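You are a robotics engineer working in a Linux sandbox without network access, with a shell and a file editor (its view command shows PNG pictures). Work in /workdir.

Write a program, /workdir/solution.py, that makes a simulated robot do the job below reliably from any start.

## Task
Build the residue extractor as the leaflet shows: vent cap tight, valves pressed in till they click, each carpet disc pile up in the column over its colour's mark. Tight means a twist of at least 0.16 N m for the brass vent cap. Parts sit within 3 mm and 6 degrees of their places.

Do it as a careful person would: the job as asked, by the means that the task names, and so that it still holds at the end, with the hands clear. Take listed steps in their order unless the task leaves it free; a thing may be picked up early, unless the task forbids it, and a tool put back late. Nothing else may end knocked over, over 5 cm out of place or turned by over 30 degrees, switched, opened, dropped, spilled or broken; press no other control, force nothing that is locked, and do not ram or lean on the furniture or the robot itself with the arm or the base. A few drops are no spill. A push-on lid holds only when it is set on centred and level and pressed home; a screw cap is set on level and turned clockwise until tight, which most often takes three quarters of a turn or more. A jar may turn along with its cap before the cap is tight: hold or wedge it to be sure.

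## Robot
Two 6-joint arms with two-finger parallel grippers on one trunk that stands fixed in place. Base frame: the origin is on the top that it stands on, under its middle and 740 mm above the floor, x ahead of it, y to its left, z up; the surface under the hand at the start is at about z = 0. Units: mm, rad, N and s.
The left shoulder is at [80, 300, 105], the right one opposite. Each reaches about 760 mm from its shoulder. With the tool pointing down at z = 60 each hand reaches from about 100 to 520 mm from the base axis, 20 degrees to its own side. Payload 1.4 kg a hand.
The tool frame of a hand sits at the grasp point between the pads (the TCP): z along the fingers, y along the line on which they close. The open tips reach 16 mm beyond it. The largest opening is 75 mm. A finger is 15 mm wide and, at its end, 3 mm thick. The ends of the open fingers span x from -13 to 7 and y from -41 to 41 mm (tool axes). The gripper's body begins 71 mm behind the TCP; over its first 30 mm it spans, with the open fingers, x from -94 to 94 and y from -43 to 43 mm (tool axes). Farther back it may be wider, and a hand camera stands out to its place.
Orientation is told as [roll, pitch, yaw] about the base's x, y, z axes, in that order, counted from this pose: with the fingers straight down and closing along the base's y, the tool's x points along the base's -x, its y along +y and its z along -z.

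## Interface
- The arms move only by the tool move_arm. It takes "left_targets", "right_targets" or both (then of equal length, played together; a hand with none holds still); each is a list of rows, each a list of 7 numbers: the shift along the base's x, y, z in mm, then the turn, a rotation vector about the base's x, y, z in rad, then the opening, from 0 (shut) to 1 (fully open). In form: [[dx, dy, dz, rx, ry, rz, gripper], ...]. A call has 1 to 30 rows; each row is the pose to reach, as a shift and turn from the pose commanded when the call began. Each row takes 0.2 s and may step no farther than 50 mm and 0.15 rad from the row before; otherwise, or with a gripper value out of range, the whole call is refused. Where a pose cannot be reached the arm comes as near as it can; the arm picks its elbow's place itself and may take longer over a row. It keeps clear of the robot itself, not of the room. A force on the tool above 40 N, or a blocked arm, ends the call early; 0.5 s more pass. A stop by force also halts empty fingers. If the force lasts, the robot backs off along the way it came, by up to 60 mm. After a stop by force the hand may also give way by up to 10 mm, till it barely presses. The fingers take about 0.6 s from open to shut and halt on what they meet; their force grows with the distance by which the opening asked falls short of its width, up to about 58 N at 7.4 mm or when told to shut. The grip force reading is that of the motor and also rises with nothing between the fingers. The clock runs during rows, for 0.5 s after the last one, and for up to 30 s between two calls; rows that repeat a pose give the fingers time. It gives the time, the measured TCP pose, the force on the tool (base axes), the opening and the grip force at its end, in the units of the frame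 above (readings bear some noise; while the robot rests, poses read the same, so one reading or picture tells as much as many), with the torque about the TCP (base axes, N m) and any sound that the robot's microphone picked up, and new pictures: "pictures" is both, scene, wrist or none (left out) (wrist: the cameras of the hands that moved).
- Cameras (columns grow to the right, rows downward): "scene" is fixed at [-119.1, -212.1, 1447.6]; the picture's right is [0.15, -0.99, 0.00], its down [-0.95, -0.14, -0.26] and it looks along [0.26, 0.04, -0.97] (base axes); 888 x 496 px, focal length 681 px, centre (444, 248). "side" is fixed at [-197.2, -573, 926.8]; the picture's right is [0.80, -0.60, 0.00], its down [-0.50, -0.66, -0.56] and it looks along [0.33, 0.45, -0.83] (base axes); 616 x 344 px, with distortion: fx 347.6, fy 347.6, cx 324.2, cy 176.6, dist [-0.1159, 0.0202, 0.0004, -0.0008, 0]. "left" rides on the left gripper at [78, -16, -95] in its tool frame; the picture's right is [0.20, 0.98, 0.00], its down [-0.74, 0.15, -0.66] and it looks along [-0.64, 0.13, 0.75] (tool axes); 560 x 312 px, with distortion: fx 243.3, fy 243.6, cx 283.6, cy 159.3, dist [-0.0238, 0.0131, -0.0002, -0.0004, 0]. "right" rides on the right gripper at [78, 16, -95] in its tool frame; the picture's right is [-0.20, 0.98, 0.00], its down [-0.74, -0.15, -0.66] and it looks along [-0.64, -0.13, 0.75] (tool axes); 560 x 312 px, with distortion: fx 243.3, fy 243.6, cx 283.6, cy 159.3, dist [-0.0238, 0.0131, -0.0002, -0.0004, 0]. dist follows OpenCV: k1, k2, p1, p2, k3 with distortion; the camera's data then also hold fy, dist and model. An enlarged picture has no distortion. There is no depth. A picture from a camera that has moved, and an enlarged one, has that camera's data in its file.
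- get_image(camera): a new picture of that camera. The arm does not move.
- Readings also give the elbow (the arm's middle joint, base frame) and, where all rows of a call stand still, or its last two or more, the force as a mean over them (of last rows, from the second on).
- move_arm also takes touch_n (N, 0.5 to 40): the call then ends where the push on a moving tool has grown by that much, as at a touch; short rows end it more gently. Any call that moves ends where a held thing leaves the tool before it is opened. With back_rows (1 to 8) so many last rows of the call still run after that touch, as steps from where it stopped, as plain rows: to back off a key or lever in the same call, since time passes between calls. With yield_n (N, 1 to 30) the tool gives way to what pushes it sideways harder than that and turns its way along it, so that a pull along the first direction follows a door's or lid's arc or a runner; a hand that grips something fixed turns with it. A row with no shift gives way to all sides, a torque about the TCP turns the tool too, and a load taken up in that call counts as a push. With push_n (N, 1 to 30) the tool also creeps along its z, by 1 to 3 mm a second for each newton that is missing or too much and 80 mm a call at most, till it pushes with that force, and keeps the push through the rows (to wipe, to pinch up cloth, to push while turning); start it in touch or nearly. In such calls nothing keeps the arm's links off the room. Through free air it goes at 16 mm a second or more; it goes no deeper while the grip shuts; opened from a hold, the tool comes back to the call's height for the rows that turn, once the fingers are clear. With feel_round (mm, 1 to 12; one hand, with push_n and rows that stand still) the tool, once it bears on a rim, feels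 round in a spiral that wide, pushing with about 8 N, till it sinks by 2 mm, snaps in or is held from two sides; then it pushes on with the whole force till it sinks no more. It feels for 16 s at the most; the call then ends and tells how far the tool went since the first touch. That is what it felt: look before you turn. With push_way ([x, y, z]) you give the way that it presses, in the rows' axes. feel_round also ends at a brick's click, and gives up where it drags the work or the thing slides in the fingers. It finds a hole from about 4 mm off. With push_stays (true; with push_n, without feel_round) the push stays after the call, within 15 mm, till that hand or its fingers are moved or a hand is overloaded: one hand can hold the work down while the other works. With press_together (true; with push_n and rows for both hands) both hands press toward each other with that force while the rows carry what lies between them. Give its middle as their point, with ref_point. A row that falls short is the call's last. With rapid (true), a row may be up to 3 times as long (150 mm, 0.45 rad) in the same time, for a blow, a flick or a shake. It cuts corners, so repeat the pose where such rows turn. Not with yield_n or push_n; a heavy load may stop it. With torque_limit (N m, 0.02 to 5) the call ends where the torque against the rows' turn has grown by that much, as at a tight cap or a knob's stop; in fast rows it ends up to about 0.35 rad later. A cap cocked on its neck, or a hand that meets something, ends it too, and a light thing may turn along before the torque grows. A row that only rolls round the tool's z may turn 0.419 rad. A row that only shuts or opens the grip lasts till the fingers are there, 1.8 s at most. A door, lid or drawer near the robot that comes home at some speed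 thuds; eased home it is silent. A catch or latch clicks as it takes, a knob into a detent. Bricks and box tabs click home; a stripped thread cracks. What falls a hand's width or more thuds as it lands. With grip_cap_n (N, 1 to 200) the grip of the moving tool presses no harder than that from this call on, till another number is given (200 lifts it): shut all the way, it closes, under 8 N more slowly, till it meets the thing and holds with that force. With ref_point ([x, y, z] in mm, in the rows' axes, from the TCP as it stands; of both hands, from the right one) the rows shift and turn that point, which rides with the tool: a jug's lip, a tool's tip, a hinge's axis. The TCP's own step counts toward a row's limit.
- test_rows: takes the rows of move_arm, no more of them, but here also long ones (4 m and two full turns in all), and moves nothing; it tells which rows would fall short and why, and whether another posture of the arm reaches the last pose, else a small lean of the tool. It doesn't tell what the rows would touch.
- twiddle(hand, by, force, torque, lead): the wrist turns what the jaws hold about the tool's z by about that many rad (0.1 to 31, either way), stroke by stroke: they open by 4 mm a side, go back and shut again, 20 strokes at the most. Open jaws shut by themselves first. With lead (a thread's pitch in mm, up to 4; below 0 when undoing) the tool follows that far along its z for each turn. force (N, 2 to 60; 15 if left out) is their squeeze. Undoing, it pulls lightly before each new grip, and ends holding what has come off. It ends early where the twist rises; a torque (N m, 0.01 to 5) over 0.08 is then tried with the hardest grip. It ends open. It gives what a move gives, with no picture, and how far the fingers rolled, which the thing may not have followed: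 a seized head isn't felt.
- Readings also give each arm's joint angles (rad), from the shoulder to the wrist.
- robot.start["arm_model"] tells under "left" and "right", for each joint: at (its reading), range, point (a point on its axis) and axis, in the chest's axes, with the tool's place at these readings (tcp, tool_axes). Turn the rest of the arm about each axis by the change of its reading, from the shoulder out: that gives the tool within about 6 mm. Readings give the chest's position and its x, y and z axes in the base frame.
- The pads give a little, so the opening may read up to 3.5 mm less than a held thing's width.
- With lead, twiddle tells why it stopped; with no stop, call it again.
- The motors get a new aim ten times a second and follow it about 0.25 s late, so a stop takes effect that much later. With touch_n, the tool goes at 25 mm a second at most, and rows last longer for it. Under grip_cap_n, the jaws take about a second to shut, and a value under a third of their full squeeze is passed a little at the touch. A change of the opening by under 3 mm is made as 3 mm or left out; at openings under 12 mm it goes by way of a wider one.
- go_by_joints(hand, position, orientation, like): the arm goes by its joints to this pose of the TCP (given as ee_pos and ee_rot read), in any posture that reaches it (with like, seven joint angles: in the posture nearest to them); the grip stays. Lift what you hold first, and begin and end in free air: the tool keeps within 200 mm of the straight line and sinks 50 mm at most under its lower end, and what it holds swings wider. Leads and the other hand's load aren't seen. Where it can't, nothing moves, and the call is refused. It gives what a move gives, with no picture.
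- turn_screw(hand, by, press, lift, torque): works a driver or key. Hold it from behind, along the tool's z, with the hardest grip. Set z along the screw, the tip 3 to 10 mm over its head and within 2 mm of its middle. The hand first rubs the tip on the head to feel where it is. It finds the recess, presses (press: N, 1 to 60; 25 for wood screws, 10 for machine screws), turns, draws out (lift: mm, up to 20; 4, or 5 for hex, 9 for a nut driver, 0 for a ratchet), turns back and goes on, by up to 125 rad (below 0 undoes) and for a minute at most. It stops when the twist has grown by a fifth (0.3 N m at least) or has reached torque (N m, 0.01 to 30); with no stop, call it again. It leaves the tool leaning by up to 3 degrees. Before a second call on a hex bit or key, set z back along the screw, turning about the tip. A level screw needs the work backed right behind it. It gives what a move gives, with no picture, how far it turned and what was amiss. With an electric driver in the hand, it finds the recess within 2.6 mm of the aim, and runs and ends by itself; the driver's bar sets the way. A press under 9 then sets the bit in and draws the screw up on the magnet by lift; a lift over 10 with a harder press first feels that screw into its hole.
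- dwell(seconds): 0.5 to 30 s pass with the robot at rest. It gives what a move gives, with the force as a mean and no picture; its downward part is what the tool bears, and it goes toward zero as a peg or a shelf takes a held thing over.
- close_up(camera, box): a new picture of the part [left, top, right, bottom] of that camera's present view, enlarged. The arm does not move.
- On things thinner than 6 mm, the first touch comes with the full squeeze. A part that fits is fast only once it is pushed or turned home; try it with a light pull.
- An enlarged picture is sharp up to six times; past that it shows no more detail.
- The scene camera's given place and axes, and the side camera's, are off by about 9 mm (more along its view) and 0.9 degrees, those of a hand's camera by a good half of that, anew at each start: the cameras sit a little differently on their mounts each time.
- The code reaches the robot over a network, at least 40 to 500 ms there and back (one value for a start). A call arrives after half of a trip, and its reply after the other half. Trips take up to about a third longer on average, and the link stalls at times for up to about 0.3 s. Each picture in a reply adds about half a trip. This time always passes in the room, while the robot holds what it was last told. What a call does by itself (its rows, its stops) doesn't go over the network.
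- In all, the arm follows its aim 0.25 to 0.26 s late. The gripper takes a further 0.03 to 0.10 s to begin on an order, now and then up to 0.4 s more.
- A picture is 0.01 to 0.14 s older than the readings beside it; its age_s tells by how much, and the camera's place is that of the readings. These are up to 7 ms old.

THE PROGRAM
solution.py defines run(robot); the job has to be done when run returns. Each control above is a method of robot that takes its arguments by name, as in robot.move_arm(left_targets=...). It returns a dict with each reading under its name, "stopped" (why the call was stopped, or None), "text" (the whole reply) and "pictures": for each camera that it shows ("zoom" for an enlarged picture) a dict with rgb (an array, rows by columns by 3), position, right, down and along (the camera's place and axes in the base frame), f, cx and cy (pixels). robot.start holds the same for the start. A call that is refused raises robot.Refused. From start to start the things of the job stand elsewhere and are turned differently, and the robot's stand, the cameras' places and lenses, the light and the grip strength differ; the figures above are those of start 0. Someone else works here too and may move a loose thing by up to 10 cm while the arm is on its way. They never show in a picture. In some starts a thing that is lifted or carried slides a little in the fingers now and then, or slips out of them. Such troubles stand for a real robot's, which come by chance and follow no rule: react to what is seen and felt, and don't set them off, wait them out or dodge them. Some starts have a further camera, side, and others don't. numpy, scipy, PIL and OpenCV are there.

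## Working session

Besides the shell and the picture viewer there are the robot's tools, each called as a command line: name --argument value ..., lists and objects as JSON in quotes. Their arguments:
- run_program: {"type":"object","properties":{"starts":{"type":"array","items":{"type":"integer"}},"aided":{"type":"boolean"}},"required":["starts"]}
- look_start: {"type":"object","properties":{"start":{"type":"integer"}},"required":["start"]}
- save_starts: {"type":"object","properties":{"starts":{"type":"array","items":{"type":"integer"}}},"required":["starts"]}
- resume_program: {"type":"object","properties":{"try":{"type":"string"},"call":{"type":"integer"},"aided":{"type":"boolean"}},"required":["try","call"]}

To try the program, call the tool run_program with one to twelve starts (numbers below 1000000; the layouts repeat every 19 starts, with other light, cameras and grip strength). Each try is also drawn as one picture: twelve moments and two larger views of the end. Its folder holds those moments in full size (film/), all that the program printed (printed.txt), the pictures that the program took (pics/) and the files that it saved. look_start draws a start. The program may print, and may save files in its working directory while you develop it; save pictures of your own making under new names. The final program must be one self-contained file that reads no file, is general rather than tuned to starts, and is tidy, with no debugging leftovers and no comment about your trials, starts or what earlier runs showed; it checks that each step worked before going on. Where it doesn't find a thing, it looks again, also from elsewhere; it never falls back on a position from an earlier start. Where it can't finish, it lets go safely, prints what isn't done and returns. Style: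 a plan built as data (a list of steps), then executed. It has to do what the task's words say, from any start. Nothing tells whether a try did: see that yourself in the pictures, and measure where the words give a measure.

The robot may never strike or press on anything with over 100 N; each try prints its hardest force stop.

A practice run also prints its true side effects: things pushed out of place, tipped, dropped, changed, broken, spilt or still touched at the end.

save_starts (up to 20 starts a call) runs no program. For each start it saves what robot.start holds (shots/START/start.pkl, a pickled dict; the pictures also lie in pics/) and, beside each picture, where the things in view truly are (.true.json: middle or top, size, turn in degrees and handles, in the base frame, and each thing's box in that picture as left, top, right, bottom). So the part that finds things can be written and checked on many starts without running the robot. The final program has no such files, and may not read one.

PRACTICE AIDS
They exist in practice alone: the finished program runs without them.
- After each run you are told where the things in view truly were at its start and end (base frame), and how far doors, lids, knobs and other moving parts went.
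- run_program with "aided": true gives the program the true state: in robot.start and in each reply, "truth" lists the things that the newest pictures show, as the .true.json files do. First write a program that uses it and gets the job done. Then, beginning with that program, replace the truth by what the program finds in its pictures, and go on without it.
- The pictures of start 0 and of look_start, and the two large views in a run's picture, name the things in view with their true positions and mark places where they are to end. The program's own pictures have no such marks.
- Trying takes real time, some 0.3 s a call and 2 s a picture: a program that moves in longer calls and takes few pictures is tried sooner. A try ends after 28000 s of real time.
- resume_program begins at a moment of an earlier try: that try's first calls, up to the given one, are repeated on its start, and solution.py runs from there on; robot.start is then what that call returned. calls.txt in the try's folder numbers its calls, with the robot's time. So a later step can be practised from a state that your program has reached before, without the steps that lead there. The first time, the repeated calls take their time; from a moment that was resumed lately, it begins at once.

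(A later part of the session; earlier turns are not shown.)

```bash
cd /workdir; cat src/p9_cell.py
```

```text
# -------------------------------------------------------------- the work cell

LEAST_MERIT = {"vial": 0.33, "base": 0.36, "plate": 0.36, "strip": 0.45, "lid": 0.35}
DOUBT = np.array([4.0, 4.0, 4.0, 0.04, 0.04, 0.04])


class Thing(Node):
    """A part or a fixture on the table, and the directions from which it has been seen."""

    def __init__(self, estimator, kind, pose, sigmas):
        self.kind, self.sights, self.misses, self.pile = kind, [], 0, None
        super().__init__(estimator, pose, sigmas, None, self.shape.middle)

    @property
    def shape(self):
        return SHAPES[self.kind]

    @property
    def solids(self):
        return self.shape.solids.moved(self.pose)

    @property
    def points(self):
        return carry(self.pose, self.shape.balls[:, :3])

    @property
    def small(self):
        return self.kind in RESTING_TILTS

    @property
    def held(self):
        return isinstance(self.parent, Wrist)

    @property
    def confirmed(self):
        """Whether it was put where it is, or has been seen from two sides, once from near by."""
        return bool(self.parent) or any(angle_between(a, b) > 0.3 and min(norm(a), norm(b)) < 560
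                                        for a, b in itertools.combinations(self.sights, 2))


class Cell:
    """The robot, its cameras and what is known of the things around it."""

    def __init__(self, robot):
        self.robot, self.filter, self.room, self.sounds = robot, Filter(), Room(), ""
        self.things = [Thing(self.filter, "foot", frame(arm_root(side) * [1, 1, 0]), [0.6] * 3 + [0.003] * 3)
                       for side in SIDES.values()]
        self.hands = [Hand(self, name) for name in SIDES]
        self.lenses = {hand.name: hand.lens for hand in self.hands}
        self.fixed = [name for name in ("scene", "side") if name in robot.start["pictures"]]
        for name in self.fixed:
            picture = robot.start["pictures"][name]
            self.lenses[name] = View(picture, Node(self.filter, camera_pose(picture), [7, 7, 10] + [0.012] * 3))
        for lens in self.lenses.values():
            lens.camera.white = table_white(lens, self.blockers(lens))
        for hand in self.hands:
            balls = np.vstack([arm_balls(hand.side, hand.joints, hand.opening), np.r_[arm_root(hand.side), 200]])
            self.room.widen(balls, balls[:, 3])
            hand.take_aim()

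    def other(self, hand):
        return self.hands[1 - self.hands.index(hand)]

    def all_of(self, *kinds):
        return [thing for thing in self.things if thing.kind in kinds]

    def call(self, name, **arguments):
        try:
            reply = getattr(self.robot, name)(**arguments)
        except self.robot.Refused as refusal:
            raise Trouble(f"{name} was refused: {refusal}") from None
        self.sounds += "".join(line for line in reply["text"].splitlines() if line.startswith("heard"))
        for hand in self.hands:
            if hand.name + "_ee_pos" in reply:
                hand.read(reply)
        return reply

    def heard_click(self):
        return bool(re.search("snap|click", self.sounds))

    def picture(self, name, box=None):
        if box is None:
            return View(self.call("get_image", camera=name)["pictures"][name], self.lenses[name].camera)
        reply = self.call("close_up", camera=name, box=[float(edge) for edge in box])
        return View(reply["pictures"]["zoom"], self.lenses[name].camera)

    def zoom(self, name, points, margin=0.0):
        """A picture enlarged to hold the points and a margin (mm) around them."""
        lens = self.lenses[name]
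        pixels = np.clip(lens.project(points)[0], 0, lens.size)
        pad = margin * lens.scale(np.mean(points, 0))
        share = np.clip(((np.ptp(pixels, axis=0) + 2 * pad) / lens.size).max(), 0.18, 1)
        half = lens.size * share / 2
        middle = np.clip((pixels.min(0) + pixels.max(0)) / 2, half, lens.size - half)
        box = np.clip(np.r_[middle - half, middle + half], 0, np.tile(lens.size, 2))
        return self.picture(name, box if share < 0.85 else None)

    def blockers(self, view, but=(), slack=0.0):
        """The solids that may stand between a camera and some things."""
        groups = [STAND.pick(STAND.heights(view.eye[None]).max(0)[:, 0] > 100).grown(slack / 2)]
        groups += [thing.solids.grown(0.3) for thing in self.things if thing not in but]
        for hand in self.hands:
            if hand.camera is view.camera:
                groups += [hand.fingers, ball_solids(link_balls(joint_frames(hand.side, hand.joints))[:9])]
            else:
                groups.append(hand.solids.grown(slack))
        return Solids.join(groups)

    def share_in_sight(self, view, thing):
        """How much of a thing's outline a view has in sight."""
        whole = Trace(view, thing.shape, thing.pose, NOTHING, 2.0, 100, cropped=False)
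        seen = view.inside(whole.pixels) & ~self.blockers(view, [thing]).hide(whole.points, view.eye)
        return seen.sum() / max(len(whole), 20)

    def fit(self, view, thing, doubt=0.0):
        prior = self.filter.relation(thing, view.camera, thing.centre)[1] + np.diag(np.square(doubt * DOUBT))
        return fit_shape(view, thing.shape, thing.pose, prior, self.blockers(view, [thing]))

    def convinces(self, view, thing, fit, least):
        if fit.merit < max(least, LEAST_MERIT.get(thing.kind, 0.4)) or fit.surprise > 45:
            return False
        if thing.kind == "disc":
            return fit.count >= 15 and all(colour_checks(view, thing.shape, fit.pose, self.blockers(view, [thing])))
        return fit.count >= 25

    def overrules(self, view, thing, wide, near):
        """Whether a wider search has found a thing clearly better, and elsewhere in the picture."""
        if wide.merit < max(near.merit + (0.15 if near.merit > 0.5 else 0.07), 0.44):
            return False
        blockers = self.blockers(view, [thing])
        if thing.kind in COLOURFUL and not all(colour_checks(view, thing.shape, wide.pose, blockers)):
            return False
        return ((thing.small or wide.weakest > 0.35 and wide.count >= 60)
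                and Trace(view, thing.shape, wide.pose, blockers).offset(near.pose @ inverse(wide.pose)) > 0.7)

    def observe(self, view, thing, least=0.0):
        """Fits a thing in a view. A convincing fit goes into the filter, and its merit is returned.
        If a wider search overrules it, the filter was too sure of itself."""
        near, wide = self.fit(view, thing), self.fit(view, thing, 1.0)
        fit = wide if self.overrules(view, thing, wide, near) else near
        if not self.convinces(view, thing, fit, least):
            return 0.0
        if fit is wide:
            self.filter.loosen(thing.slot, np.minimum(thing.sigmas, DOUBT))
            if view.camera.parent:
                view.camera.parent.loosen()
        self.filter.absorb(thing, view.camera, thing.shape, fit)
        thing.sights = thing.sights[-12:] + [view.eye - thing.centre]
        return fit.merit

    def take_bearings(self, view):
        """Corrects a camera by the large things in its view: all at once, then the clearest first."""
        shares = {thing: self.share_in_sight(view, thing) for thing in self.things
                  if not thing.small and not thing.held}
        order = sorted((thing for thing in shares if shares[thing] > 0.3),
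                       key=lambda thing: (thing.kind in ("foot", "strip", "leaflet"), -shares[thing]))
        if len(order) > 1:
            group, anchor = Group(order), order[0]
            prior = self.filter.relation(anchor, view.camera, carry(anchor.pose, group.middle))[1]
            if np.trace(prior[:3, :3]) > 16:
                fit = fit_shape(view, group, anchor.pose, 1.5 * prior, self.blockers(view, order), 5)
                if fit.merit > 0.25 and fit.count > 50:
                    self.filter.absorb(anchor, view.camera, group, fit, 3.0)
        return [thing for thing in order if self.observe(view, thing)]

    def find_fingers(self, hand, view):
        """Corrects the mount of a hand's camera by where it sees the fingers."""
        shape = finger_shape(round(hand.opening, 1))
        prior = self.filter.relation(hand.wrist, hand.camera, carry(hand.pose, shape.middle))[1]
        fit = fit_shape(view, shape, hand.pose, prior, NOTHING)
        if fit.support > 0.6:
            self.filter.absorb(hand.wrist, hand.camera, shape, fit)

    def travel(self, hand, goal, opening=None, ceiling=0.0):
        """Takes the arm through free air to the given joint angles."""
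        width = hand.opening if hand.load else max(hand.opening, opening or 0)
        way = Space(self, hand, ceiling=ceiling).route(hand.joints, goal, width, hand.load_balls)
        if way is None:
            raise Trouble(f"no free path for the {hand.name} arm")
        hand.take_aim()
        if opening is not None:
            hand.grip = opening
        path = [hand.joints]
        for joints in way:
            path += list(spaced(path[-1], joints, 0.11))
            path.insert(-1, joints + 0.25 * (path[-2] - joints))
        hand.glide(path[1:] or [goal])

    def parking(self, hand, swivel=PARKED):
        """The folded posture that is turned outward as far as asked, or as the walls allow."""
        for angle in np.arange(swivel, -0.6, -0.1):
            joints = np.r_[hand.side * angle, FOLDED[1:]]
            if self.room.clearance(arm_balls(hand.side, joints, FULL_OPENING)) > 25:
                break
        return joints

    def park(self, hand, swivel=PARKED):
        goal = self.parking(hand, swivel)
        if np.abs(hand.joints - goal).max() > 0.11:
            self.travel(hand, goal, ceiling=PARTS_HEIGHT)

    def face(self, hand, targets, preference=from_above, postures=()):
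        """Takes a hand to where its camera sees most of some points, and tells whether it could."""
        space, point = Space(self, hand, ceiling=PARTS_HEIGHT, postures=postures), targets.mean(0)
        screens = Solids.join([STAND, self.other(hand).solids] + [
            thing.solids for thing in self.things if not thing.small or norm(thing.centre[:2] - point[:2]) > 25])
        joints, eyes, costs = vantages(hand, point)
        costs = costs + preference(joints, (eyes - point) / norm(eyes - point, axis=1, keepdims=True))
        found = []
        for index in np.argsort(costs)[:400]:
            if costs[index] == math.inf or len(found) > 2 and costs[index] > sorted(found)[2][0]:
                break
            hidden = screens.hide(targets + unit(eyes[index] - point) * 3, eyes[index]).mean()
            if hidden < 0.7 and space.clearance(joints[index], FULL_OPENING) > 20:
                found.append((costs[index] + 3 * hidden, index))
        for _, index in sorted(found)[:3]:
            if Space(self, hand, ceiling=PARTS_HEIGHT).route(hand.joints, joints[index], FULL_OPENING):
                with hand.trying(tool_pose(hand.side, joints[index])):
                    self.travel(hand, joints[index], FULL_OPENING, PARTS_HEIGHT)
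                return True
        return False
```

```bash
cd /workdir; cat src/p10_scout.py
```

```text
# ----------------------------------------------------------- finding the things

STOCK = {"base": 1, "leaflet": 1, "rack": 1, "lid": 1, "plate": 1, "strip": 1,
         "cap": 1, "valve": 4, "column": 4, "disc": 4, "vial": 4}
SURE_MERIT = 0.48


def around(point):
    """Points over a place, which a camera has to see to look at it."""
    return point + np.array([(0, 0, 25), (14, 0, 10), (-14, 0, 10), (0, 14, 10), (0, -14, 10)])


@dataclass
class Sighting:
    """A resting pose with its sigmas, and the fit that began there (seen: in the camera's frame)."""
    merit: float
    kind: str
    start: np.ndarray
    sigmas: list
    camera: Node
    seen: np.ndarray
    fit: Fit

    @property
    def pose(self):
        return self.camera.pose @ self.seen


class Scout:
    """Searches the table, first with the fixed cameras and then with those of the hands."""

    def __init__(self, cell):
        self.cell, self.leads, self.lost, self.looks = cell, [], [], np.zeros(len(SPOTS))
        self.unsettled = True

    def missing(self, small=None):
        return [kind for kind, count in STOCK.items()
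                if len(self.cell.all_of(kind)) < count and small in (None, kind in RESTING_TILTS)]

    def is_taken(self, shape, pose):
        """Whether a shape at this pose would stand inside something else."""
        balls = carry_balls(pose, shape.balls)
        balls[:, :3] = (balls[:, :3] + carry(pose, shape.middle)) / 2
        return Solids.join([STAND] + [thing.solids for thing in self.cell.things]).clearance(balls) < -1.5

    def footing(self, kind, pose, eye):
        """A resting pose, raised onto any flat thing that lies under it, and its sigmas."""
        shape = SHAPES[kind]
        if kind not in RESTING_TILTS:
            return pose, [5, 5, 0.15, 0.002, 0.002, 0.05]
        centre = carry(pose, shape.middle)
        flats = Solids.join([thing.solids for thing in self.cell.all_of("plate", "strip", "foot")])
        probe = np.array([[*centre[:2], 1.0, 0]])
        if flats.clearance(probe + [0, 0, 3, 0]) < 0:
            pose = shifted(pose, (eye - centre) * SLAB / (eye - centre)[2])
        if flats.clearance(probe) < (14 if abs(pose[2, 2]) > 0.9 else shape.radius):
            return pose, [4, 4, 3.5, 0.22, 0.22, 0.15]
        return pose, [4, 4, 0.25, 0.015, 0.015, 0.1]

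    def sightings(self, view, kinds, spots):
        """What shows of these kinds of things near the spots."""
        blockers, found = self.cell.blockers(view, slack=10.0), []
        pixels, depths = view.project(spots + UP * 15)
        spots = spots[view.inside(pixels, -10) & (depths > 50) & (depths < view.focal / 0.3)]
        clear = spots[~blockers.hide(spots + UP * 24, view.eye)]
        for kind in kinds if len(clear) else ():
            shape, tried = SHAPES[kind], []
            near = busy_spots(view, clear, kind) if kind in RESTING_TILTS else spots
            for pose in likely_poses(view, kind, near) if len(near) else ():
                pose, sigmas = self.footing(kind, pose, view.eye)
                if (len(tried) >= 12 or any(np.abs(carry(pose - past, np.eye(3) * 20)).max() < 4 for past in tried)
                        or self.is_taken(shape, pose) or not has_its_colours(view, shape, pose, blockers)):
                    continue
                tried.append(pose)
                prior = np.diag(np.square(np.add(sigmas, [0, 0, 0.04 * shape.radius, 0.01, 0.01, 0])))
                fit = fit_shape(view, shape, pose, prior, blockers, 1 if kind in RESTING_TILTS else 3)
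                whole = Trace(view, shape, fit.pose, NOTHING, cropped=False)
                merit = fit.merit * min(1.0, 0.3 + fit.count / max(len(whole), 40))
                if merit > 0.33 and has_its_colours(view, shape, fit.pose, blockers):
                    seen = inverse(view.camera.pose) @ fit.pose
                    found.append(Sighting(merit, kind, pose, sigmas, view.camera, seen, fit))
        return found

    def adopt(self, sightings, least=SURE_MERIT):
        """Takes the best sightings for what is missing, and keeps the weaker ones as leads."""
        cell, adopted = self.cell, []
        for sighting in sorted(sightings, key=lambda s: (s.kind in ("strip", "vial"), -s.merit)):
            kind, shape = sighting.kind, SHAPES[sighting.kind]
            if self.is_taken(shape, sighting.pose) or self.is_taken(shape, sighting.start):
                continue
            if sighting.merit < least or kind not in self.missing():
                self.leads.append((sighting.merit, kind, carry(sighting.pose, shape.middle)))
                continue
            sigmas = [30, 30, *sighting.sigmas[2:]]
            thing = next((thing for thing in self.lost if thing.kind == kind), None)
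            if thing:
                self.lost.remove(thing)
                thing.put(sighting.start, sigmas)
            else:
                thing = Thing(cell.filter, kind, sighting.start, sigmas)
            fit = replace(sighting.fit, twist=twist_between(thing.pose, sighting.pose, thing.centre))
            cell.filter.absorb(thing, sighting.camera, shape, fit)
            thing.sights = [sighting.camera.pose[:3, 3] - thing.centre]
            cell.things.append(thing)
            adopted.append(thing)
        return adopted

    def forget(self, thing):
        """Gives up where a thing was thought to be; the search for it begins there."""
        self.cell.things.remove(thing)
        self.lost.append(thing)
        thing.misses, thing.pile, self.unsettled = 0, None, True
        self.looks[norm(SPOTS[:, :2] - thing.centre[:2], axis=1) < 130] = 0

    def doubt(self, point, reach):
        """Marks the loose things around a mishap for another look."""
        self.unsettled = True
        for thing in self.cell.all_of(*HOLDS):
            if not thing.parent and norm(thing.points[:, :2] - point[:2], axis=1).min() < reach:
                thing.sights = thing.sights[-1:]

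    def overview(self, view):
        """Looks for the large things in a view, and for how far the bare table goes."""
        cell = self.cell
        cell.take_bearings(view)
        self.adopt(self.sightings(view, self.missing(small=False), SPOTS), 0.42)
        if np.trace(cell.filter.relation(cell.things[0], view.camera, view.eye)[1][3:, 3:]) < 0.025 ** 2:
            cell.room.widen(bare_table(view, cell.blockers(view, slack=15.0)))

    def sweep(self, name, wanted=True):
        """Searches the wanted spots that a camera has in sight, tile by tile."""
        cell, view = self.cell, self.cell.picture(name)
        self.overview(view)
        kinds, found = self.missing(small=True), []
        pixels, depths = view.project(SPOTS + UP * 20)
        todo = np.flatnonzero(wanted & view.inside(pixels, 8) & (depths > 60) & (depths < view.focal / 0.3))
        todo = todo[~cell.blockers(view, slack=20.0).hide(SPOTS[todo] + UP * 24, view.eye)]
        while kinds and len(todo):
            first = todo[np.argmin(pixels[todo] @ [0.3, 1])]
            scale = view.focal / depths[first]
            tile = view.size / np.clip(1.5 / scale, 1, 5)
            margin = min(36 * scale, tile[1] / 4)
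            band = todo[np.abs(pixels[todo, 1] - pixels[first, 1] - tile[1] / 2 + margin) <= tile[1] / 2 - margin + 1]
            corner = np.array([max(pixels[band, 0].min(), pixels[first, 0] - tile[0] + 2 * margin), pixels[first, 1]])
            corner = np.clip(corner - margin, 0, view.size - tile)
            inner = (np.clip(np.abs(pixels[todo] - corner - tile / 2) - tile / 2 + margin - 1, 0, None) == 0)
            inner |= np.abs(pixels[todo] - view.size / 2) > view.size / 2 - margin
            done = (inner & (np.abs(pixels[todo] - corner - tile / 2) < tile / 2)).all(1) | (todo == first)
            found += self.sightings(cell.picture(name, np.r_[corner, corner + tile]), kinds, SPOTS[todo[done]])
            self.looks[todo[done]] += 1
            todo = todo[~done]
        self.adopt(found)

    def confirm(self, name, thing, least=0.42):
        """Checks a thing in an enlarged picture; if it isn't there, searches the place afresh."""
        cell = self.cell
        view = cell.zoom(name, thing.points, 14)
        seen = cell.observe(view, thing, least if thing.kind in HOLDS else 0.0)
        if seen and (not thing.small or has_its_colours(view, thing.shape, thing.pose, cell.blockers(view, [thing]))):
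            self.note_pile(view, thing)
            return
        thing.misses += 1
        if thing.kind in HOLDS or thing.misses > 1:
            self.forget(thing)
            if thing.small:
                self.examine(name, thing.centre)
            else:
                self.overview(cell.picture(name))

    def examine(self, name, point, reach=35.0):
        """Takes a close look at one place for any small part that is missing."""
        view = self.cell.zoom(name, np.array([point * [1, 1, 0], point * [1, 1, 0] + UP * 50]), reach)
        spots = SPOTS[norm(SPOTS[:, :2] - point[:2], axis=1) < reach]
        for thing in self.adopt(self.sightings(view, self.missing(small=True), spots), 0.42):
            self.note_pile(view, thing)
        self.leads = [lead for lead in self.leads if norm(lead[2][:2] - point[:2]) > 25]

    def note_pile(self, view, thing):
        if thing.kind == "disc":
            top, flank, _ = patch_colours(view, thing.shape, thing.pose, self.cell.blockers(view, [thing]))
            thing.pile = next((pile for pile in (top, thing.pile, flank) if pile is not None), None)

    def inspect(self, hand):
        """Checks whatever is still in doubt and lies in good sight of a hand's camera."""
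        cell, view = self.cell, self.cell.picture(hand.name)
        cell.find_fingers(hand, view)
        if not cell.take_bearings(view):
            return
        for thing in sorted(cell.things, key=lambda thing: norm(thing.centre - view.eye)):
            sight = view.eye - thing.centre
            news = all(angle_between(sight, past) > 0.3 or norm(past) > 560 for past in thing.sights)
            if (news and not thing.confirmed and thing.kind != "foot" and norm(sight) < min(520, 1.8 * sight[2])
                    and cell.share_in_sight(view, thing) > 0.85):
                self.confirm(hand.name, thing)

    def recheck(self, hand, thing):
        """Looks whether a part that a hand hovers over, and its neighbours, are still in place."""
        cell, view, place = self.cell, self.cell.picture(hand.name), thing.centre
        seen = cell.take_bearings(view)
        self.confirm(hand.name, thing, SURE_MERIT)
        for other in cell.all_of(*HOLDS):
            if (other not in (thing, *seen) and not other.parent and norm(other.centre - place) < 170
                    and cell.share_in_sight(view, other) > 0.9 and not cell.observe(view, other)):
                self.confirm(hand.name, other)
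        if thing not in cell.things:
            self.sweep(hand.name, norm(SPOTS - place, axis=1) < 130)

    def read_marks(self):
        """The names of the colours that are marked on the base, station by station."""
        cell, sights = self.cell, []
        for _ in range(4):
            base = cell.all_of("base")[0]
            marks = carry(base.pose, [(x, -53, DECK) for x in STATIONS])
            hand = self.visit(marks.mean(0), sights)
            view = cell.zoom(hand.name if hand else "scene", marks, 30)
            cell.observe(view, base)
            colours = patch_colours(view, base.shape, base.pose, cell.blockers(view, [base]))[:4]
            names = name_piles(colours)
            if sum(colour is not None and tint_of(colour) == name for colour, name in zip(colours, names)) >= 3:
                return names
            sights.append(view.eye - marks.mean(0))
        raise Trouble("the colour marks could not be read")

    def visit(self, point, sights=()):
        """Brings the nearer hand that can see a point from a new side to it, and returns that hand."""
        def preference(joints, ways):
            return from_above(joints, ways) + sum(3.0 * (ways @ unit(sight) > 0.92) for sight in sights)

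        for hand in sorted(self.cell.hands, key=lambda hand: norm(arm_root(hand.side) - point)):
            self.cell.park(self.cell.other(hand))
            if self.cell.face(hand, around(point), preference):
                self.inspect(hand)
                return hand
        return None

    def survey(self):
        """Finds all the things, and calibrates the arms and cameras by looking at them."""
        cell = self.cell
        for name in cell.fixed:
            self.overview(cell.lenses[name])
        for swivels in ((0.9, 1.3), (-0.3, -0.25)):
            if self.missing():
                for hand, swivel in zip(cell.hands, swivels):
                    cell.park(hand, swivel)
                self.sweep("scene", self.looks == 0)
        for hand, swivel in itertools.product(cell.hands, (0, -0.7, 0.3)):
            if {"base", "leaflet"} & set(self.missing()):
                cell.park(cell.other(hand))
                cell.travel(hand, np.array([hand.side * swivel, -0.55, 1.75, 1.45, 0, 0]), ceiling=PARTS_HEIGHT)
                self.overview(cell.picture(hand.name))
        if "base" in self.missing():
            raise Trouble("the extractor's base was not found")
        middle = cell.all_of("base")[0].centre
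        for hand in cell.hands:
            cell.park(cell.other(hand))
            for roll in (0.0, -0.9, 0.9):
                if cell.face(hand, around(middle),
                             lambda joints, ways: from_above(joints, ways) + np.abs(joints[:, 5] - roll)):
                    self.inspect(hand)
            cell.find_fingers(hand, cell.zoom(hand.name, carry(hand.pose, [[0, 45, 15], [0, -45, 15], [0, 0, -20]])))
        self.complete()

    def complete(self, visits=20):
        """Goes on looking till every part is found and confirmed."""
        cell, visited = self.cell, []
        for _ in range(visits):
            wanted = set(self.missing()) & {"base", *HOLDS}
            places = [(thing.centre, thing.sights) for thing in cell.all_of(*HOLDS) if not thing.confirmed]
            places += [(point, ()) for _, kind, point in sorted(self.leads, key=lambda lead: -lead[0])
                       if kind in wanted][:1]
            places = [place for place in places if sum(norm(place[0] - past) < 30 for past in visited) < 2]
            if not places and not wanted:
                break
            point, sights = places[0] if places else (self.least_searched(), ())
            visited.append(point)
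            hand = self.visit(point, sights)
            for _, kind, lead in self.leads if hand else ():
                if kind in self.missing(small=True) and norm(lead - point) < 60:
                    self.examine(hand.name, lead)
                    break
            if hand and set(self.missing()) & {"base", *HOLDS}:
                self.sweep(hand.name, norm(SPOTS - point, axis=1) < 260)
            self.leads = [lead for lead in self.leads if norm(lead[2] - point) > 30]
            self.looks[norm(SPOTS - point, axis=1) < 100] += 1
        self.unsettled = False

    def least_searched(self):
        """The place among the known things around which the least has been searched."""
        known = np.array([thing.centre for thing in self.cell.all_of("base", *HOLDS) + self.lost])
        apart = norm(SPOTS[:, None, :2] - known[:, :2], axis=2).min(1)
        free = Solids.join([STAND] + [thing.solids for thing in self.cell.all_of("base", "leaflet")])
        worth = 0.15 ** self.looks * np.exp(-(apart / 170) ** 2) * (free.heights(SPOTS + UP * 5).max(0).min(0) > 5)
        near = norm(SPOTS[::3, None] - SPOTS, axis=2) < 70
        return SPOTS[::3][np.argmax(worth[::3] * (near @ worth))] + UP * 15
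```

```bash
cd /workdir; cat src/p11_carry.py
```

```text
# ------------------------------------------------------ planning grips and carries

@dataclass(frozen=True)
class Hold:
    """A place on a part's axis where the pads can bear, and how the tool may lean there."""
    width: float
    span: tuple
    heights: tuple
    leans: range
    depths: tuple = (12.5, 9.0)
    spin: float = 0.0
    cost: float = 0.0


HOLDS = {
    "cap": [Hold(27.4, (0, 15), (10,), range(-144, 150, 8)), Hold(27.4, (0, 15), (5,), range(112, 250, 8))],
    "vial": [Hold(22, (0, 56), (50, 45), range(-56, 100, 8))],
    "valve": [Hold(19, (11, 34), (27, 23), range(-96, 140, 8))],
    "column": [Hold(28.8, (54.6, CUP_RIM), (60.5,), range(-96, 140, 8))],
    "disc": [Hold(19.5, (0, 13), (10, 7), range(-144, 150, 8), (13.5, 11.5)),
             Hold(20.9, (0, 13), (4.5, 2.5), range(112, 250, 8), (13.5, 11.5))],
    "rack": [Hold(5.6, (30, 61.7), (53,), range(-32, 48, 8), (9.0,), spin=np.pi / 2),
             Hold(26.8, (30, 61.7), (53,), range(-32, 48, 8), (9.0,), cost=0.6)],
    "lid": [Hold(27.6, (LID_PLATE, LID_RIDGE), (22.5, 24.5), range(-32, 48, 8), (12.5, 10.5))],
}
STEADY_TILTS = {"valve": (90,), "column": (82,), "vial": (0,), "disc": (0, 90), "cap": (0, 90)}
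TRIP_COST, MOST_TRIPS, LIFT = 1.5, 3, 30.0


@dataclass
class Grip:
    """The tool's pose in the frame of the part that it holds, at a height on the part's axis."""
    pose: np.ndarray
    width: float
    height: float
    cost: float = 0.0

    @property
    def lean(self):
        return angle_between(self.pose[:3, 2], -UP)

    @property
    def lever(self):
        """How far the wrist is from the part's axis."""
        return norm(carry(self.pose, np.negative(LINKS[5]) - LINKS[3])[:2])

    def load(self, thing):
        return carry_balls(inverse(self.pose), thing.shape.balls)


def pad_contact(tool, hold):
    """The length of the held axis that lies on the pads, allowing for a miss."""
    x, _, z = carry(inverse(tool), np.outer(np.arange(*hold.span, 0.5), UP)).T
    return min(0.5 * np.sum((z + dz < FINGER_TIP) & (z + dz > -8) & (x + dx < FINGER_FRONT)
                            & (x + dx > np.maximum(finger_back(z + dz), -13)))
               for dx, dz in ((1.2, 0), (-1.2, 0), (0, 1.2)))


@lru_cache(maxsize=None)
def grips_of(kind):
    grips, solids = [], SHAPES[kind].solids
    for hold in HOLDS[kind]:
        for height, lean, depth in itertools.product(hold.heights, hold.leans, hold.depths):
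            pad = (max(-3, (FINGER_FRONT + finger_back(depth)) / 2), 0, depth)
            tool = (frame(UP * height) @ turn(2, hold.spin) @ turn(1, -math.radians(lean))
                    @ frame(axes=FINGERS_DOWN) @ inverse(frame(pad)))
            body = np.vstack([finger_balls(round(hold.width + 8)), palm_balls(1), palm_balls(-1)])
            contact = pad_contact(tool, hold)
            if contact >= 3.5 and solids.clearance(carry_balls(tool, body)) > 1:
                grips.append(Grip(tool, hold.width, height, hold.cost + 0.08 * max(0, 12 - contact)))
    return grips


def equivalents(kind, pose):
    """The poses in which a part fills the same place; of a lying one, some have their y level."""
    if kind not in RESTING_TILTS:
        return pose @ np.array([turn(2, 0), turn(2, np.pi)])
    if abs(pose[2, 2]) < 0.97:
        pose = pose @ turn(2, math.atan2(pose[2, 1], pose[2, 0]))
    spins = range(0, 360, 15) if abs(pose[2, 2]) > 0.5 else (0, 15, 165, 180, 195, 345)
    return pose @ np.array([turn(2, math.radians(spin)) for spin in spins])


def turned_like(kind, pose, model):
    """Among the poses that fill the same place as a part's, the one turned most like a model."""
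    if kind in RESTING_TILTS:
        return frame(pose[:3, 3], swing(model[:3, 2], pose[:3, 2]) @ model[:3, :3])
    return pose if pose[:3, 0] @ model[:3, 0] > 0 else pose @ turn(2, np.pi)


@dataclass
class Stance:
    """The tool at a part, the height from which it comes down, and the fingers' opening."""
    cost: float = math.inf
    tool: np.ndarray = None
    part: np.ndarray = None
    rise: float = 0.0
    opening: float = 0.0

    @property
    def above(self):
        return shifted(self.tool, UP * self.rise)

    def raised(self, space, load=None):
        return replace(self, rise=space.headroom(self.tool, self.opening, load, self.rise))


class Berth:
    """The ways in which one arm can hold a part at a place, and come straight up off it.

    The place is a list of poses, any of which will do at its price. The cost
    of a grip is a lower bound until its stance has been worked out.
    """

    def __init__(self, space, grips, poses, prices=0.0, rise=LIFT, gaps=(8.0, 4.0), push=0.0):
        self.space, self.grips, self.poses, self.rise, self.gaps, self.push = space, grips, poses, rise, gaps, push
        self.tools = poses @ np.array([grip.pose for grip in grips])[:, None]
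        joints, above = (solve_joints(space.side, shifted(self.tools, UP * height)) for height in (0, rise))
        self.rough = np.maximum(posture_cost(space.hand, joints), posture_cost(space.hand, above))
        self.rough += prices + space.hand.wariness(self.tools)
        tips = finger_balls(round(grips[-1].width + 2 * gaps[-1]))[:20] + [0, 0, 0, 0.8]
        balls = np.vstack([tips, palm_balls(space.side) + [0, 0, 0, 2]])
        lowest = (self.tools[..., 2, :3] @ balls[:, :3].T - balls[:, 3]).min(-1) + self.tools[..., 2, 3]
        self.rough[(lowest < 0) | (np.abs(above - joints).max(-1) > 1.0)] = math.inf
        self.costs, self.stances = self.rough.min(1), {}

    def stance(self, index):
        if index not in self.stances:
            best = Stance()
            for pose in np.argsort(self.rough[index])[:40]:
                for rank, gap in enumerate(self.gaps):
                    cost = self.rough[index, pose] + 0.5 * rank
                    if cost < best.cost - 0.15:
                        stance = Stance(cost, self.tools[index, pose], self.poses[pose], self.rise,
                                        self.grips[index].width + 2 * gap)
                        stance.cost += 3.0 * crowding(self.space, stance) + 2.5 * self.is_cramped(stance)
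                        best = stance if stance.cost < best.cost else best
            self.stances[index], self.costs[index] = best, best.cost
        return self.stances[index]

    def is_cramped(self, stance):
        """Whether the aim for the downward push would lie beyond a stop or in the robot's body."""
        if not self.push:
            return False
        joints = solve_joints(self.space.side, stance.tool)
        aim = joints + self.space.hand.bias(joints, -UP * self.push, carry(inverse(stance.tool), stance.part[:3, 3]))
        return joint_room(aim) < 0 or self.space.gaps(aim, stance.opening)[2] < 10

    def ban(self, index):
        self.stances[index], self.costs[index] = Stance(), math.inf


def crowding(space, stance, least=0.8):
    """From 0 with ample room around the way down to 1 with none; infinite if it is blocked."""
    path = solve_joints(space.side, np.array([shifted(stance.tool, UP * height)
                                              for height in (0, *spaced([0], [stance.rise], 12)[:, 0])]))
    if joint_room(path).min() < 0:
        return math.inf
    room = 9.0
    for joints in path:
        room = space.clearance(joints, stance.opening, limit=room, floor=False)
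        if room < least:
            return math.inf
    near_body = min(space.gaps(joints, stance.opening)[2] for joints in path[[0, -1]]) < 24
    return (1 - room / 9) ** 2 + (space.hand.objection(path[::-1], stance.opening) if near_body else 0.0)


def free_spots(cell, kind, count=10, away=()):
    """Places on the bare table, among the known things, at which a part can be set down."""
    solids = Solids.join([STAND] + [thing.solids for thing in cell.things if not thing.held])
    spots = SPOTS[norm(SPOTS - [280, 0, 0], axis=1) < 560]
    room = np.min([solids.heights(spots + UP * z).max(0).min(0) for z in (4, 40)], axis=0) - SHAPES[kind].radius
    known = ConvexHull([thing.centre[:2] for thing in cell.things]).equations
    outside = np.maximum(0, (spots[:, :2] @ known[:, :2].T + known[:, 2]).max(1))
    costs = np.abs(spots - [280, 0, 0]) @ [1 / 300, 1 / 250, 0] - np.minimum(room, 50) / 25 + outside / 40
    costs[(room < 10) | (outside > 90)] = math.inf
    for point in away:
        costs[norm(spots[:, :2] - point[:2], axis=1) < 90 + SHAPES[kind].radius] = math.inf
    found = []
    while len(found) < count and costs.min() < math.inf:
        found.append(spots[np.argmin(costs)])
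        costs[norm(spots - found[-1], axis=1) < 70] = math.inf
    return found


def shelves(cell, kind, away=()):
    """Where a part can be left on the table: how it rests, and poses and prices for letting go."""
    found = []
    for spot, tilt in itertools.product(free_spots(cell, kind, away=away), STEADY_TILTS.get(kind, (0,))):
        leans, risk = (0, -5, 5, -10, 10) if tilt else (0,), 0.6 if tilt and kind in ("disc", "cap") else 0.0
        for yaw in np.arange(8 if tilt else 1 if kind in RESTING_TILTS else 4) * np.pi / 4:
            poses = [equivalents(kind, shifted(resting(kind, tilt + lean, yaw), spot)) for lean in leans]
            found.append((poses[0], np.vstack(poses), np.repeat(np.abs(leans) / 12 + risk, len(poses[0]))))
    return found


@dataclass
class Trip:
    """One hand's trip with a part, which ends at its goal or, short of that, on the table."""
    hand: Hand
    thing: Thing
    grip: Grip
    take: Stance
    put: Stance
    final: bool


class Relay:
    """Finds how the hands get one of some like parts to a goal, if need be by way of the table.

    The goal makes berths of a space and the grips; without one, any free place will do.
    """

    def __init__(self, cell, things, goal=None, away=()):
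        self.cell, self.things, self.goal, self.away = cell, things, goal, away
        self.kind, self.grips = things[0].kind, grips_of(things[0].kind)
        self.spaces = [self.space(hand, things if len(things) == 1 else ()) for hand in cell.hands]
        self.takes = [[Berth(self.space(hand, [thing]), self.grips, equivalents(self.kind, thing.pose))
                       for thing in things] for hand in cell.hands]
        self.puts = [[goal(space, self.grips)] if goal else [] for space in self.spaces]

    def space(self, hand, without):
        return Space(self.cell, hand, without, postures=[self.cell.parking(self.cell.other(hand))])

    def first_trip(self):
        cost, trip = self.search() if self.goal else (math.inf, None)
        if cost > TRIP_COST + 3.5:
            for rests, poses, prices in shelves(self.cell, self.kind, self.away):
                for space, takes, puts in zip(self.spaces, self.takes, self.puts):
                    takes.append(Berth(space, self.grips, rests))
                    puts.append(Berth(space, self.grips, poses, prices, gaps=(6.0, 3.0)))
            cost, trip = self.search()
        return trip

    def cheapest(self):
        """The cheapest legs by the costs known so far, each as hand, grip and two berths."""
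        takes, puts = (np.array([[berth.costs for berth in row] for row in rows]) for rows in (self.takes, self.puts))
        sources, goals = len(self.things), 1 if self.goal else puts.shape[1]
        reached = np.r_[np.zeros(sources), np.full(takes.shape[1] - sources, math.inf)]
        trail = []
        for _ in range(MOST_TRIPS if self.goal else 1):
            held = reached[:, None] + takes
            total = held.min(1, keepdims=True) + puts + [grip.cost + TRIP_COST for grip in self.grips]
            reached = np.r_[np.full(sources, math.inf), total.min((0, 2))[goals:]]
            trail.append((held, total))
        del trail[1 + int(np.argmin([total[:, :goals].min() for _, total in trail])):]
        place = int(np.argmin(trail[-1][1].min((0, 2))[:goals]))
        cost, legs = trail[-1][1][:, place].min(), []
        for held, total in reversed(trail) if cost < math.inf else ():
            hand, grip = np.unravel_index(np.argmin(total[:, place]), total[:, place].shape)
            origin = int(np.argmin(held[hand, :, grip]))
            legs.insert(0, (hand, grip, self.takes[hand][origin], self.puts[hand][place]))
            place = origin - sources + goals
        return cost, legs

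    def search(self):
        """The cost of the best relay that holds up to a closer check, and its first trip."""
        best, detours = (math.inf, None), 0
        for _ in range(1500):
            bound, legs = self.cheapest() if self.puts[0] else (math.inf, [])
            cost = sum(TRIP_COST + self.grips[grip].cost + take.stance(grip).cost + put.stance(grip).cost
                       for _, grip, take, put in legs) if legs else math.inf
            best = min(best, (cost, legs), key=lambda item: item[0])
            if best[0] > bound + 0.3:
                continue
            if not best[1] or detours > 10:
                break
            side, index, take, put = best[1][0]
            trip = self.trip(side, index, take, put, bool(self.goal) and len(best[1]) == 1)
            blocked = self.blocked_berth(trip, take, put)
            if not blocked:
                return best[0], trip
            blocked.ban(index)
            best, detours = (math.inf, None), detours + 1
        return math.inf, None

    def trip(self, side, index, take, put, final):
        thing, grip = self.things[self.takes[side].index(take)], self.grips[index]
        stances = [berth.stance(index).raised(take.space, grip.load(thing)) for berth in (take, put)]
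        return Trip(self.cell.hands[side], thing, grip, *stances, final)

    def blocked_berth(self, trip, take, put):
        """The berth, if any, to which there is no path through the air."""
        hand, load = trip.hand, trip.grip.load(trip.thing)
        start, end = (solve_joints(hand.side, stance.above) for stance in (trip.take, trip.put))
        if self.space(hand, ()).route(hand.joints, start, max(hand.opening, trip.take.opening)) is None:
            return take
        return put if take.space.route(start, end, trip.grip.width, load) is None else None
```

```bash
cd /workdir; cat src/p12_work.py src/p14_plan.py
```

```text
# ------------------------------------------------------------ handling the parts

SQUEEZES = {"rack": 45, "lid": 50, "valve": 55, "disc": 10}
IN_FINGERS = [1.2, 0.4, 1.2, 0.015, 0.05, 0.015]
SLIDE = [2.0, 0.1, 2.0, 0.005, 0.06, 0.005]


class Porter:
    """Picks parts up and sets them down, and gets the hands out of trouble."""

    def __init__(self, scout):
        self.scout, self.cell, self.source = scout, scout.cell, None

    def look(self, names, things, points, margin=12.0):
        """Fits things in enlarged pictures of some points, and returns those that were seen."""
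        views = [self.cell.zoom(name, points, margin) for name in names]
        return {thing for view in views for thing in things if self.cell.observe(view, thing)}

    def reach(self, hand, thing, grip, stance):
        """Brings the open fingers down around a part, and returns its pose as the grip takes it."""
        cell = self.cell
        cell.park(cell.other(hand))
        cell.travel(hand, solve_joints(hand.side, stance.above), stance.opening)
        if thing.parent:
            cell.take_bearings(cell.picture(hand.name))
            self.look([hand.name], [thing.parent, thing], thing.points, 25)
        else:
            self.scout.recheck(hand, thing)
        part = turned_like(thing.kind, thing.pose, stance.part)
        change = twist_between(stance.part, part, thing.centre)
        stance = replace(stance, tool=part @ grip.pose)
        if thing not in cell.things or norm(change[:3]) > 20 or norm(change[3:]) > 0.3:
            raise Trouble(f"the {thing.kind} is no longer where it was")
        if crowding(Space(cell, hand, [thing]), stance, 0.0) == math.inf or self.lowest(stance) < -0.5:
            raise Trouble(f"there is no room for the fingers at the {thing.kind}")
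        hand.glide(hand.line(stance.above, stance.tool))
        return self.centre_on(hand, thing, grip, part)

    @staticmethod
    def lowest(stance):
        balls = carry_balls(stance.tool, finger_balls(round(stance.opening)))
        return (balls[:, 2] - balls[:, 3]).min()

    def centre_on(self, hand, thing, grip, part):
        """Steers the fingers, which are around a part already, to their exact place on it."""
        def miss():
            place = hand.pose[:3, 3]
            return place, twist_between(hand.pose, turned_like(thing.kind, thing.pose, part) @ grip.pose, place)

        points = thing.points if thing.small else carry(hand.pose, [(0, 45, 25), (0, -45, 25), (0, 0, -10)])
        if thing not in self.look([hand.name], [thing], points):
            self.look([hand.name], [thing], points, 40)
        if norm(miss()[1][:3]) > 8:
            raise Trouble(f"the fingers have missed the {thing.kind}")
        hand.steer(miss, np.diag([1.2, 1.2, 1.0, 25, 25, 25]))
        return turned_like(thing.kind, thing.pose, part)

    def pinch(self, hand, thing, grip, squeeze):
        hand.set_fingers(0, squeeze)
        if not -5 < hand.opening - grip.width < 3:
            raise Trouble(f"the fingers did not close on the {thing.kind} as they should")

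    def pick(self, trip):
        hand, thing, grip = trip.hand, trip.thing, trip.grip
        part = self.reach(hand, thing, grip, trip.take)
        self.pinch(hand, thing, grip, SQUEEZES.get(thing.kind, 20))
        local, self.source = inverse(hand.pose) @ part, None if thing.parent else part
        hold, across = carry(local, UP * grip.height), local[:3, :3] @ grip.pose[:3, 1]
        centring = np.r_[0, -hold[1], 0, rotation_vector(swing(across, [0, 1, 0]))]
        thing.put(hand.pose @ nudged(local, centring, hold), IN_FINGERS, hand.wrist)
        hand.load, hand.load_width = thing, grip.width
        hand.glide(hand.line(shifted(hand.pose, UP * trip.take.rise)), hold=1)

    def bring(self, hand, stance):
        """Carries the load to above a stance, and allows for its having slid on the way."""
        self.cell.travel(hand, solve_joints(hand.side, stance.above))
        if hand.opening < hand.load_width - 6:
            raise Trouble(f"the {hand.load.kind} has slipped out of the fingers")
        self.cell.filter.loosen(hand.load.slot, SLIDE)

    def move_load(self, hand, goal, **options):
        """Moves the load in a straight line to a pose."""
        tool = turned_like(hand.load.kind, goal, hand.load.pose) @ inverse(hand.load.local)
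        hand.glide(hand.line(tool, step=6.0), **options)

    def let_go(self, hand, stance):
        hand.set_fingers(stance.opening)
        hand.load, hand.load_width = None, 0.0

    def withdraw(self, hand, rise):
        hand.glide(hand.line(shifted(hand.pose, UP * rise)), hold=2)

    def set_down(self, hand, stance):
        cell, thing = self.cell, hand.load
        self.bring(hand, stance)
        cell.take_bearings(cell.picture(hand.name))
        self.look([hand.name], [thing], thing.points)
        self.move_load(hand, shifted(stance.part, -UP), free=False)
        self.let_go(hand, stance)
        thing.put(*settled(thing))
        self.withdraw(hand, stance.rise)
        self.scout.confirm(hand.name, thing, SURE_MERIT)

    def set_aside(self, hand):
        """Puts the load back or on a free place, held as it is; failing that, lets go just over one."""
        cell, thing = self.cell, hand.load
        cell.park(cell.other(hand))
        grip, space = Grip(inverse(thing.local), hand.load_width, 0.0), Space(cell, hand)
        places = [(poses, prices) for _, poses, prices in shelves(cell, thing.kind)]
        if self.source is not None:
            places.append((equivalents(thing.kind, self.source), 0.3))
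        depth = max(FINGER_TIP, (hand.load_balls[:, 2] + hand.load_balls[:, 3]).max())
        hanging = [turn(2, yaw) @ frame(UP * depth, FINGERS_DOWN) @ thing.local for yaw in np.arange(0, 6.2, 0.524)]
        anyhow = [(shifted(np.array(hanging), spot), 0.0) for spot in free_spots(cell, thing.kind)]
        for options, height in ((places, 0), (places, 8), (places, 20), (anyhow, 3), (anyhow, 30)):
            berths = [Berth(space, [grip], shifted(poses, UP * height), prices, gaps=(6.0, 3.0))
                      for poses, prices in options]
            stances = [berth.stance(0) for berth in sorted(berths, key=lambda berth: berth.costs[0])[:20]]
            for stance in sorted((each for each in stances if each.cost < math.inf), key=lambda each: each.cost)[:6]:
                stance = stance.raised(space, hand.load_balls)
                if space.route(hand.joints, solve_joints(hand.side, stance.above), grip.width, hand.load_balls):
                    with hand.trying(stance.tool):
                        return self.set_down(hand, stance)
        raise Trouble(f"there is no place to put the {thing.kind} down")

    def back_off(self, hand):
        """Raises a hand till it and its load are clear of everything."""
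        rise = Space(self.cell, hand).headroom(hand.pose, hand.opening, hand.load_balls)
        if rise:
            hand.glide(hand.line(shifted(hand.pose, UP * rise)), free=False)

    def write_off(self, hand):
        """Notes that the load is gone, most likely to somewhere under the hand."""
        thing, hand.load, hand.load_width = hand.load, None, 0.0
        thing.put(*settled(thing))
        self.scout.forget(thing)
        self.scout.doubt(thing.centre, 80)

    def recover(self, failures=0):
        """Leaves both hands empty and parked. The more often that has failed, the less choosy it is."""
        for hand in self.cell.hands:
            hand.take_aim()
            hand.wrist.loosen()
            if hand.load:
                hand.set_fingers(0 if failures < 4 else hand.load_width + 12)
            if hand.load and (hand.grip or hand.opening < max(hand.load_width - 6, 2)):
                self.write_off(hand)
            if not hand.load and hand.grip == 0:
                hand.set_fingers(hand.opening + 12)
            if failures == 2:
                hand.glide(spaced(hand.joints, hand.joints - np.eye(6)[1] * 0.15, 0.03), free=False)
            self.back_off(hand)
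        for hand in self.cell.hands:
            if hand.load:
                self.set_aside(hand)
        for hand in self.cell.hands * 2:
            with suppress(Trouble):
                self.cell.park(hand)


def settled(thing):
    """The pose in which a part would come to rest on the table under it, and its sigmas."""
    pose, place = thing.pose, thing.centre * [1, 1, 0]
    tilt = min(RESTING_TILTS.get(thing.kind, (0,)),
               key=lambda tilt: abs(tilt - math.degrees(angle_between(pose[:3, 2], UP))))
    x, y, _ = pose[:3, 2 if tilt % 180 else 0]
    return shifted(resting(thing.kind, tilt, math.atan2(y, x)), place), [3, 3, 0.25, 0.015, 0.015, 0.08]
# ------------------------------------------------------------------- the job

MOST_TROUBLES, MOST_TRIES = 40, 12


@dataclass(frozen=True)
class Step:
    """A skill of the fitter, to be used on a seat till it is filled or, for fastening, fast."""
    title: str
    skill: object
    seat: Seat

    def is_done(self, fitter):
        return self.seat in (fitter.filled if self.skill is Fitter.install else fitter.fastened)


def make_plan(marks):
    """The leaflet's steps in their order, for the colours that are marked at the stations."""
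    cap = Seat("cap", None, STUB, 9, (5, 13))
    rack = Seat("rack", None, (0, 0, TANK_RIM), TANK_RIM - DECK + 1, (70, 74.5))
    vials = [Seat("vial", rack, (x, 0, RACK_RIM), 15, (19, 24)) for x in STATIONS]
    lid = Seat("lid", None, (0, 0, TANK_RIM), LID_LIP + 1, (5, 10))
    valves = [Seat("valve", lid, (x, 0, PORT_TOP), VALVE_SPIGOT, (1.5, 13), snaps=True) for x in STATIONS]
    columns = [Seat("column", valve, (0, 0, VALVE_TOP), 13, (11.5, 16.5)) for valve in valves]
    discs = [Seat("disc", column, (0, 0, CUP_RIM), 3.5, (6.5, 11.5), pile=mark) for column, mark in zip(columns, marks)]
    plan = [Step("set the vent cap on", Fitter.install, cap), Step("screw the vent cap tight", Fitter.screw_tight, cap),
            Step("put the rack into the tank", Fitter.install, rack)]
    plan += [Step(f"put vial {n} into the rack", Fitter.install, vial) for n, vial in enumerate(vials, 1)]
    plan += [Step("put the lid on", Fitter.install, lid)]
    for n, valve in enumerate(valves, 1):
        plan += [Step(f"set valve {n} into its port", Fitter.install, valve),
                 Step(f"press valve {n} in till it clicks", Fitter.press_home, valve)]
    plan += [Step(f"put column {n} into its valve", Fitter.install, column) for n, column in enumerate(columns, 1)]
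    return plan + [Step(f"put the {disc.pile} disc into its column", Fitter.install, disc) for disc in discs]


class Job:
    """Works through the plan, and after any trouble tidies up, looks again and goes on."""

    def __init__(self, robot):
        self.cell = Cell(robot)
        self.scout = Scout(self.cell)
        self.fitter = Fitter(self.scout)
        self.plan, self.tries, self.troubles, self.untidy = [], {}, 0, 0

    def open_steps(self):
        return [step for step in self.plan if not step.is_done(self.fitter)]

    def advance(self):
        """Does the next thing that is due, and tells whether there is any sense in going on."""
        if self.untidy:
            self.fitter.porter.recover(self.untidy - 1)
            self.untidy = 0
        if not self.plan:
            self.scout.survey()
            self.plan = make_plan(self.scout.read_marks())
        self.fitter.audit()
        if self.scout.unsettled:
            self.scout.complete()
        step = next(iter(self.open_steps()), None)
        self.tries[step] = self.tries.get(step, 0) + 1
        if step is None or self.tries[step] > MOST_TRIES:
            return False
        step.skill(self.fitter, step.seat)
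        return True

    def work(self):
        while self.troubles < MOST_TROUBLES:
            try:
                if not self.advance():
                    break
            except Trouble as trouble:
                print("Trouble:", trouble)
                self.troubles, self.untidy = self.troubles + 1, self.untidy + 1

    def finish(self):
        """Empties the hands, parks the arms and says what is left undone."""
        for failures in range(5):
            with suppress(Trouble):
                self.fitter.porter.recover(failures)
                break
        left = [step.title for step in self.open_steps()] if self.plan else ["the whole job"]
        print("Not done: " + "; ".join(left) if left else "The extractor is built.")


def run(robot):
    job = Job(robot)
    try:
        job.work()
    finally:
        job.finish()
```

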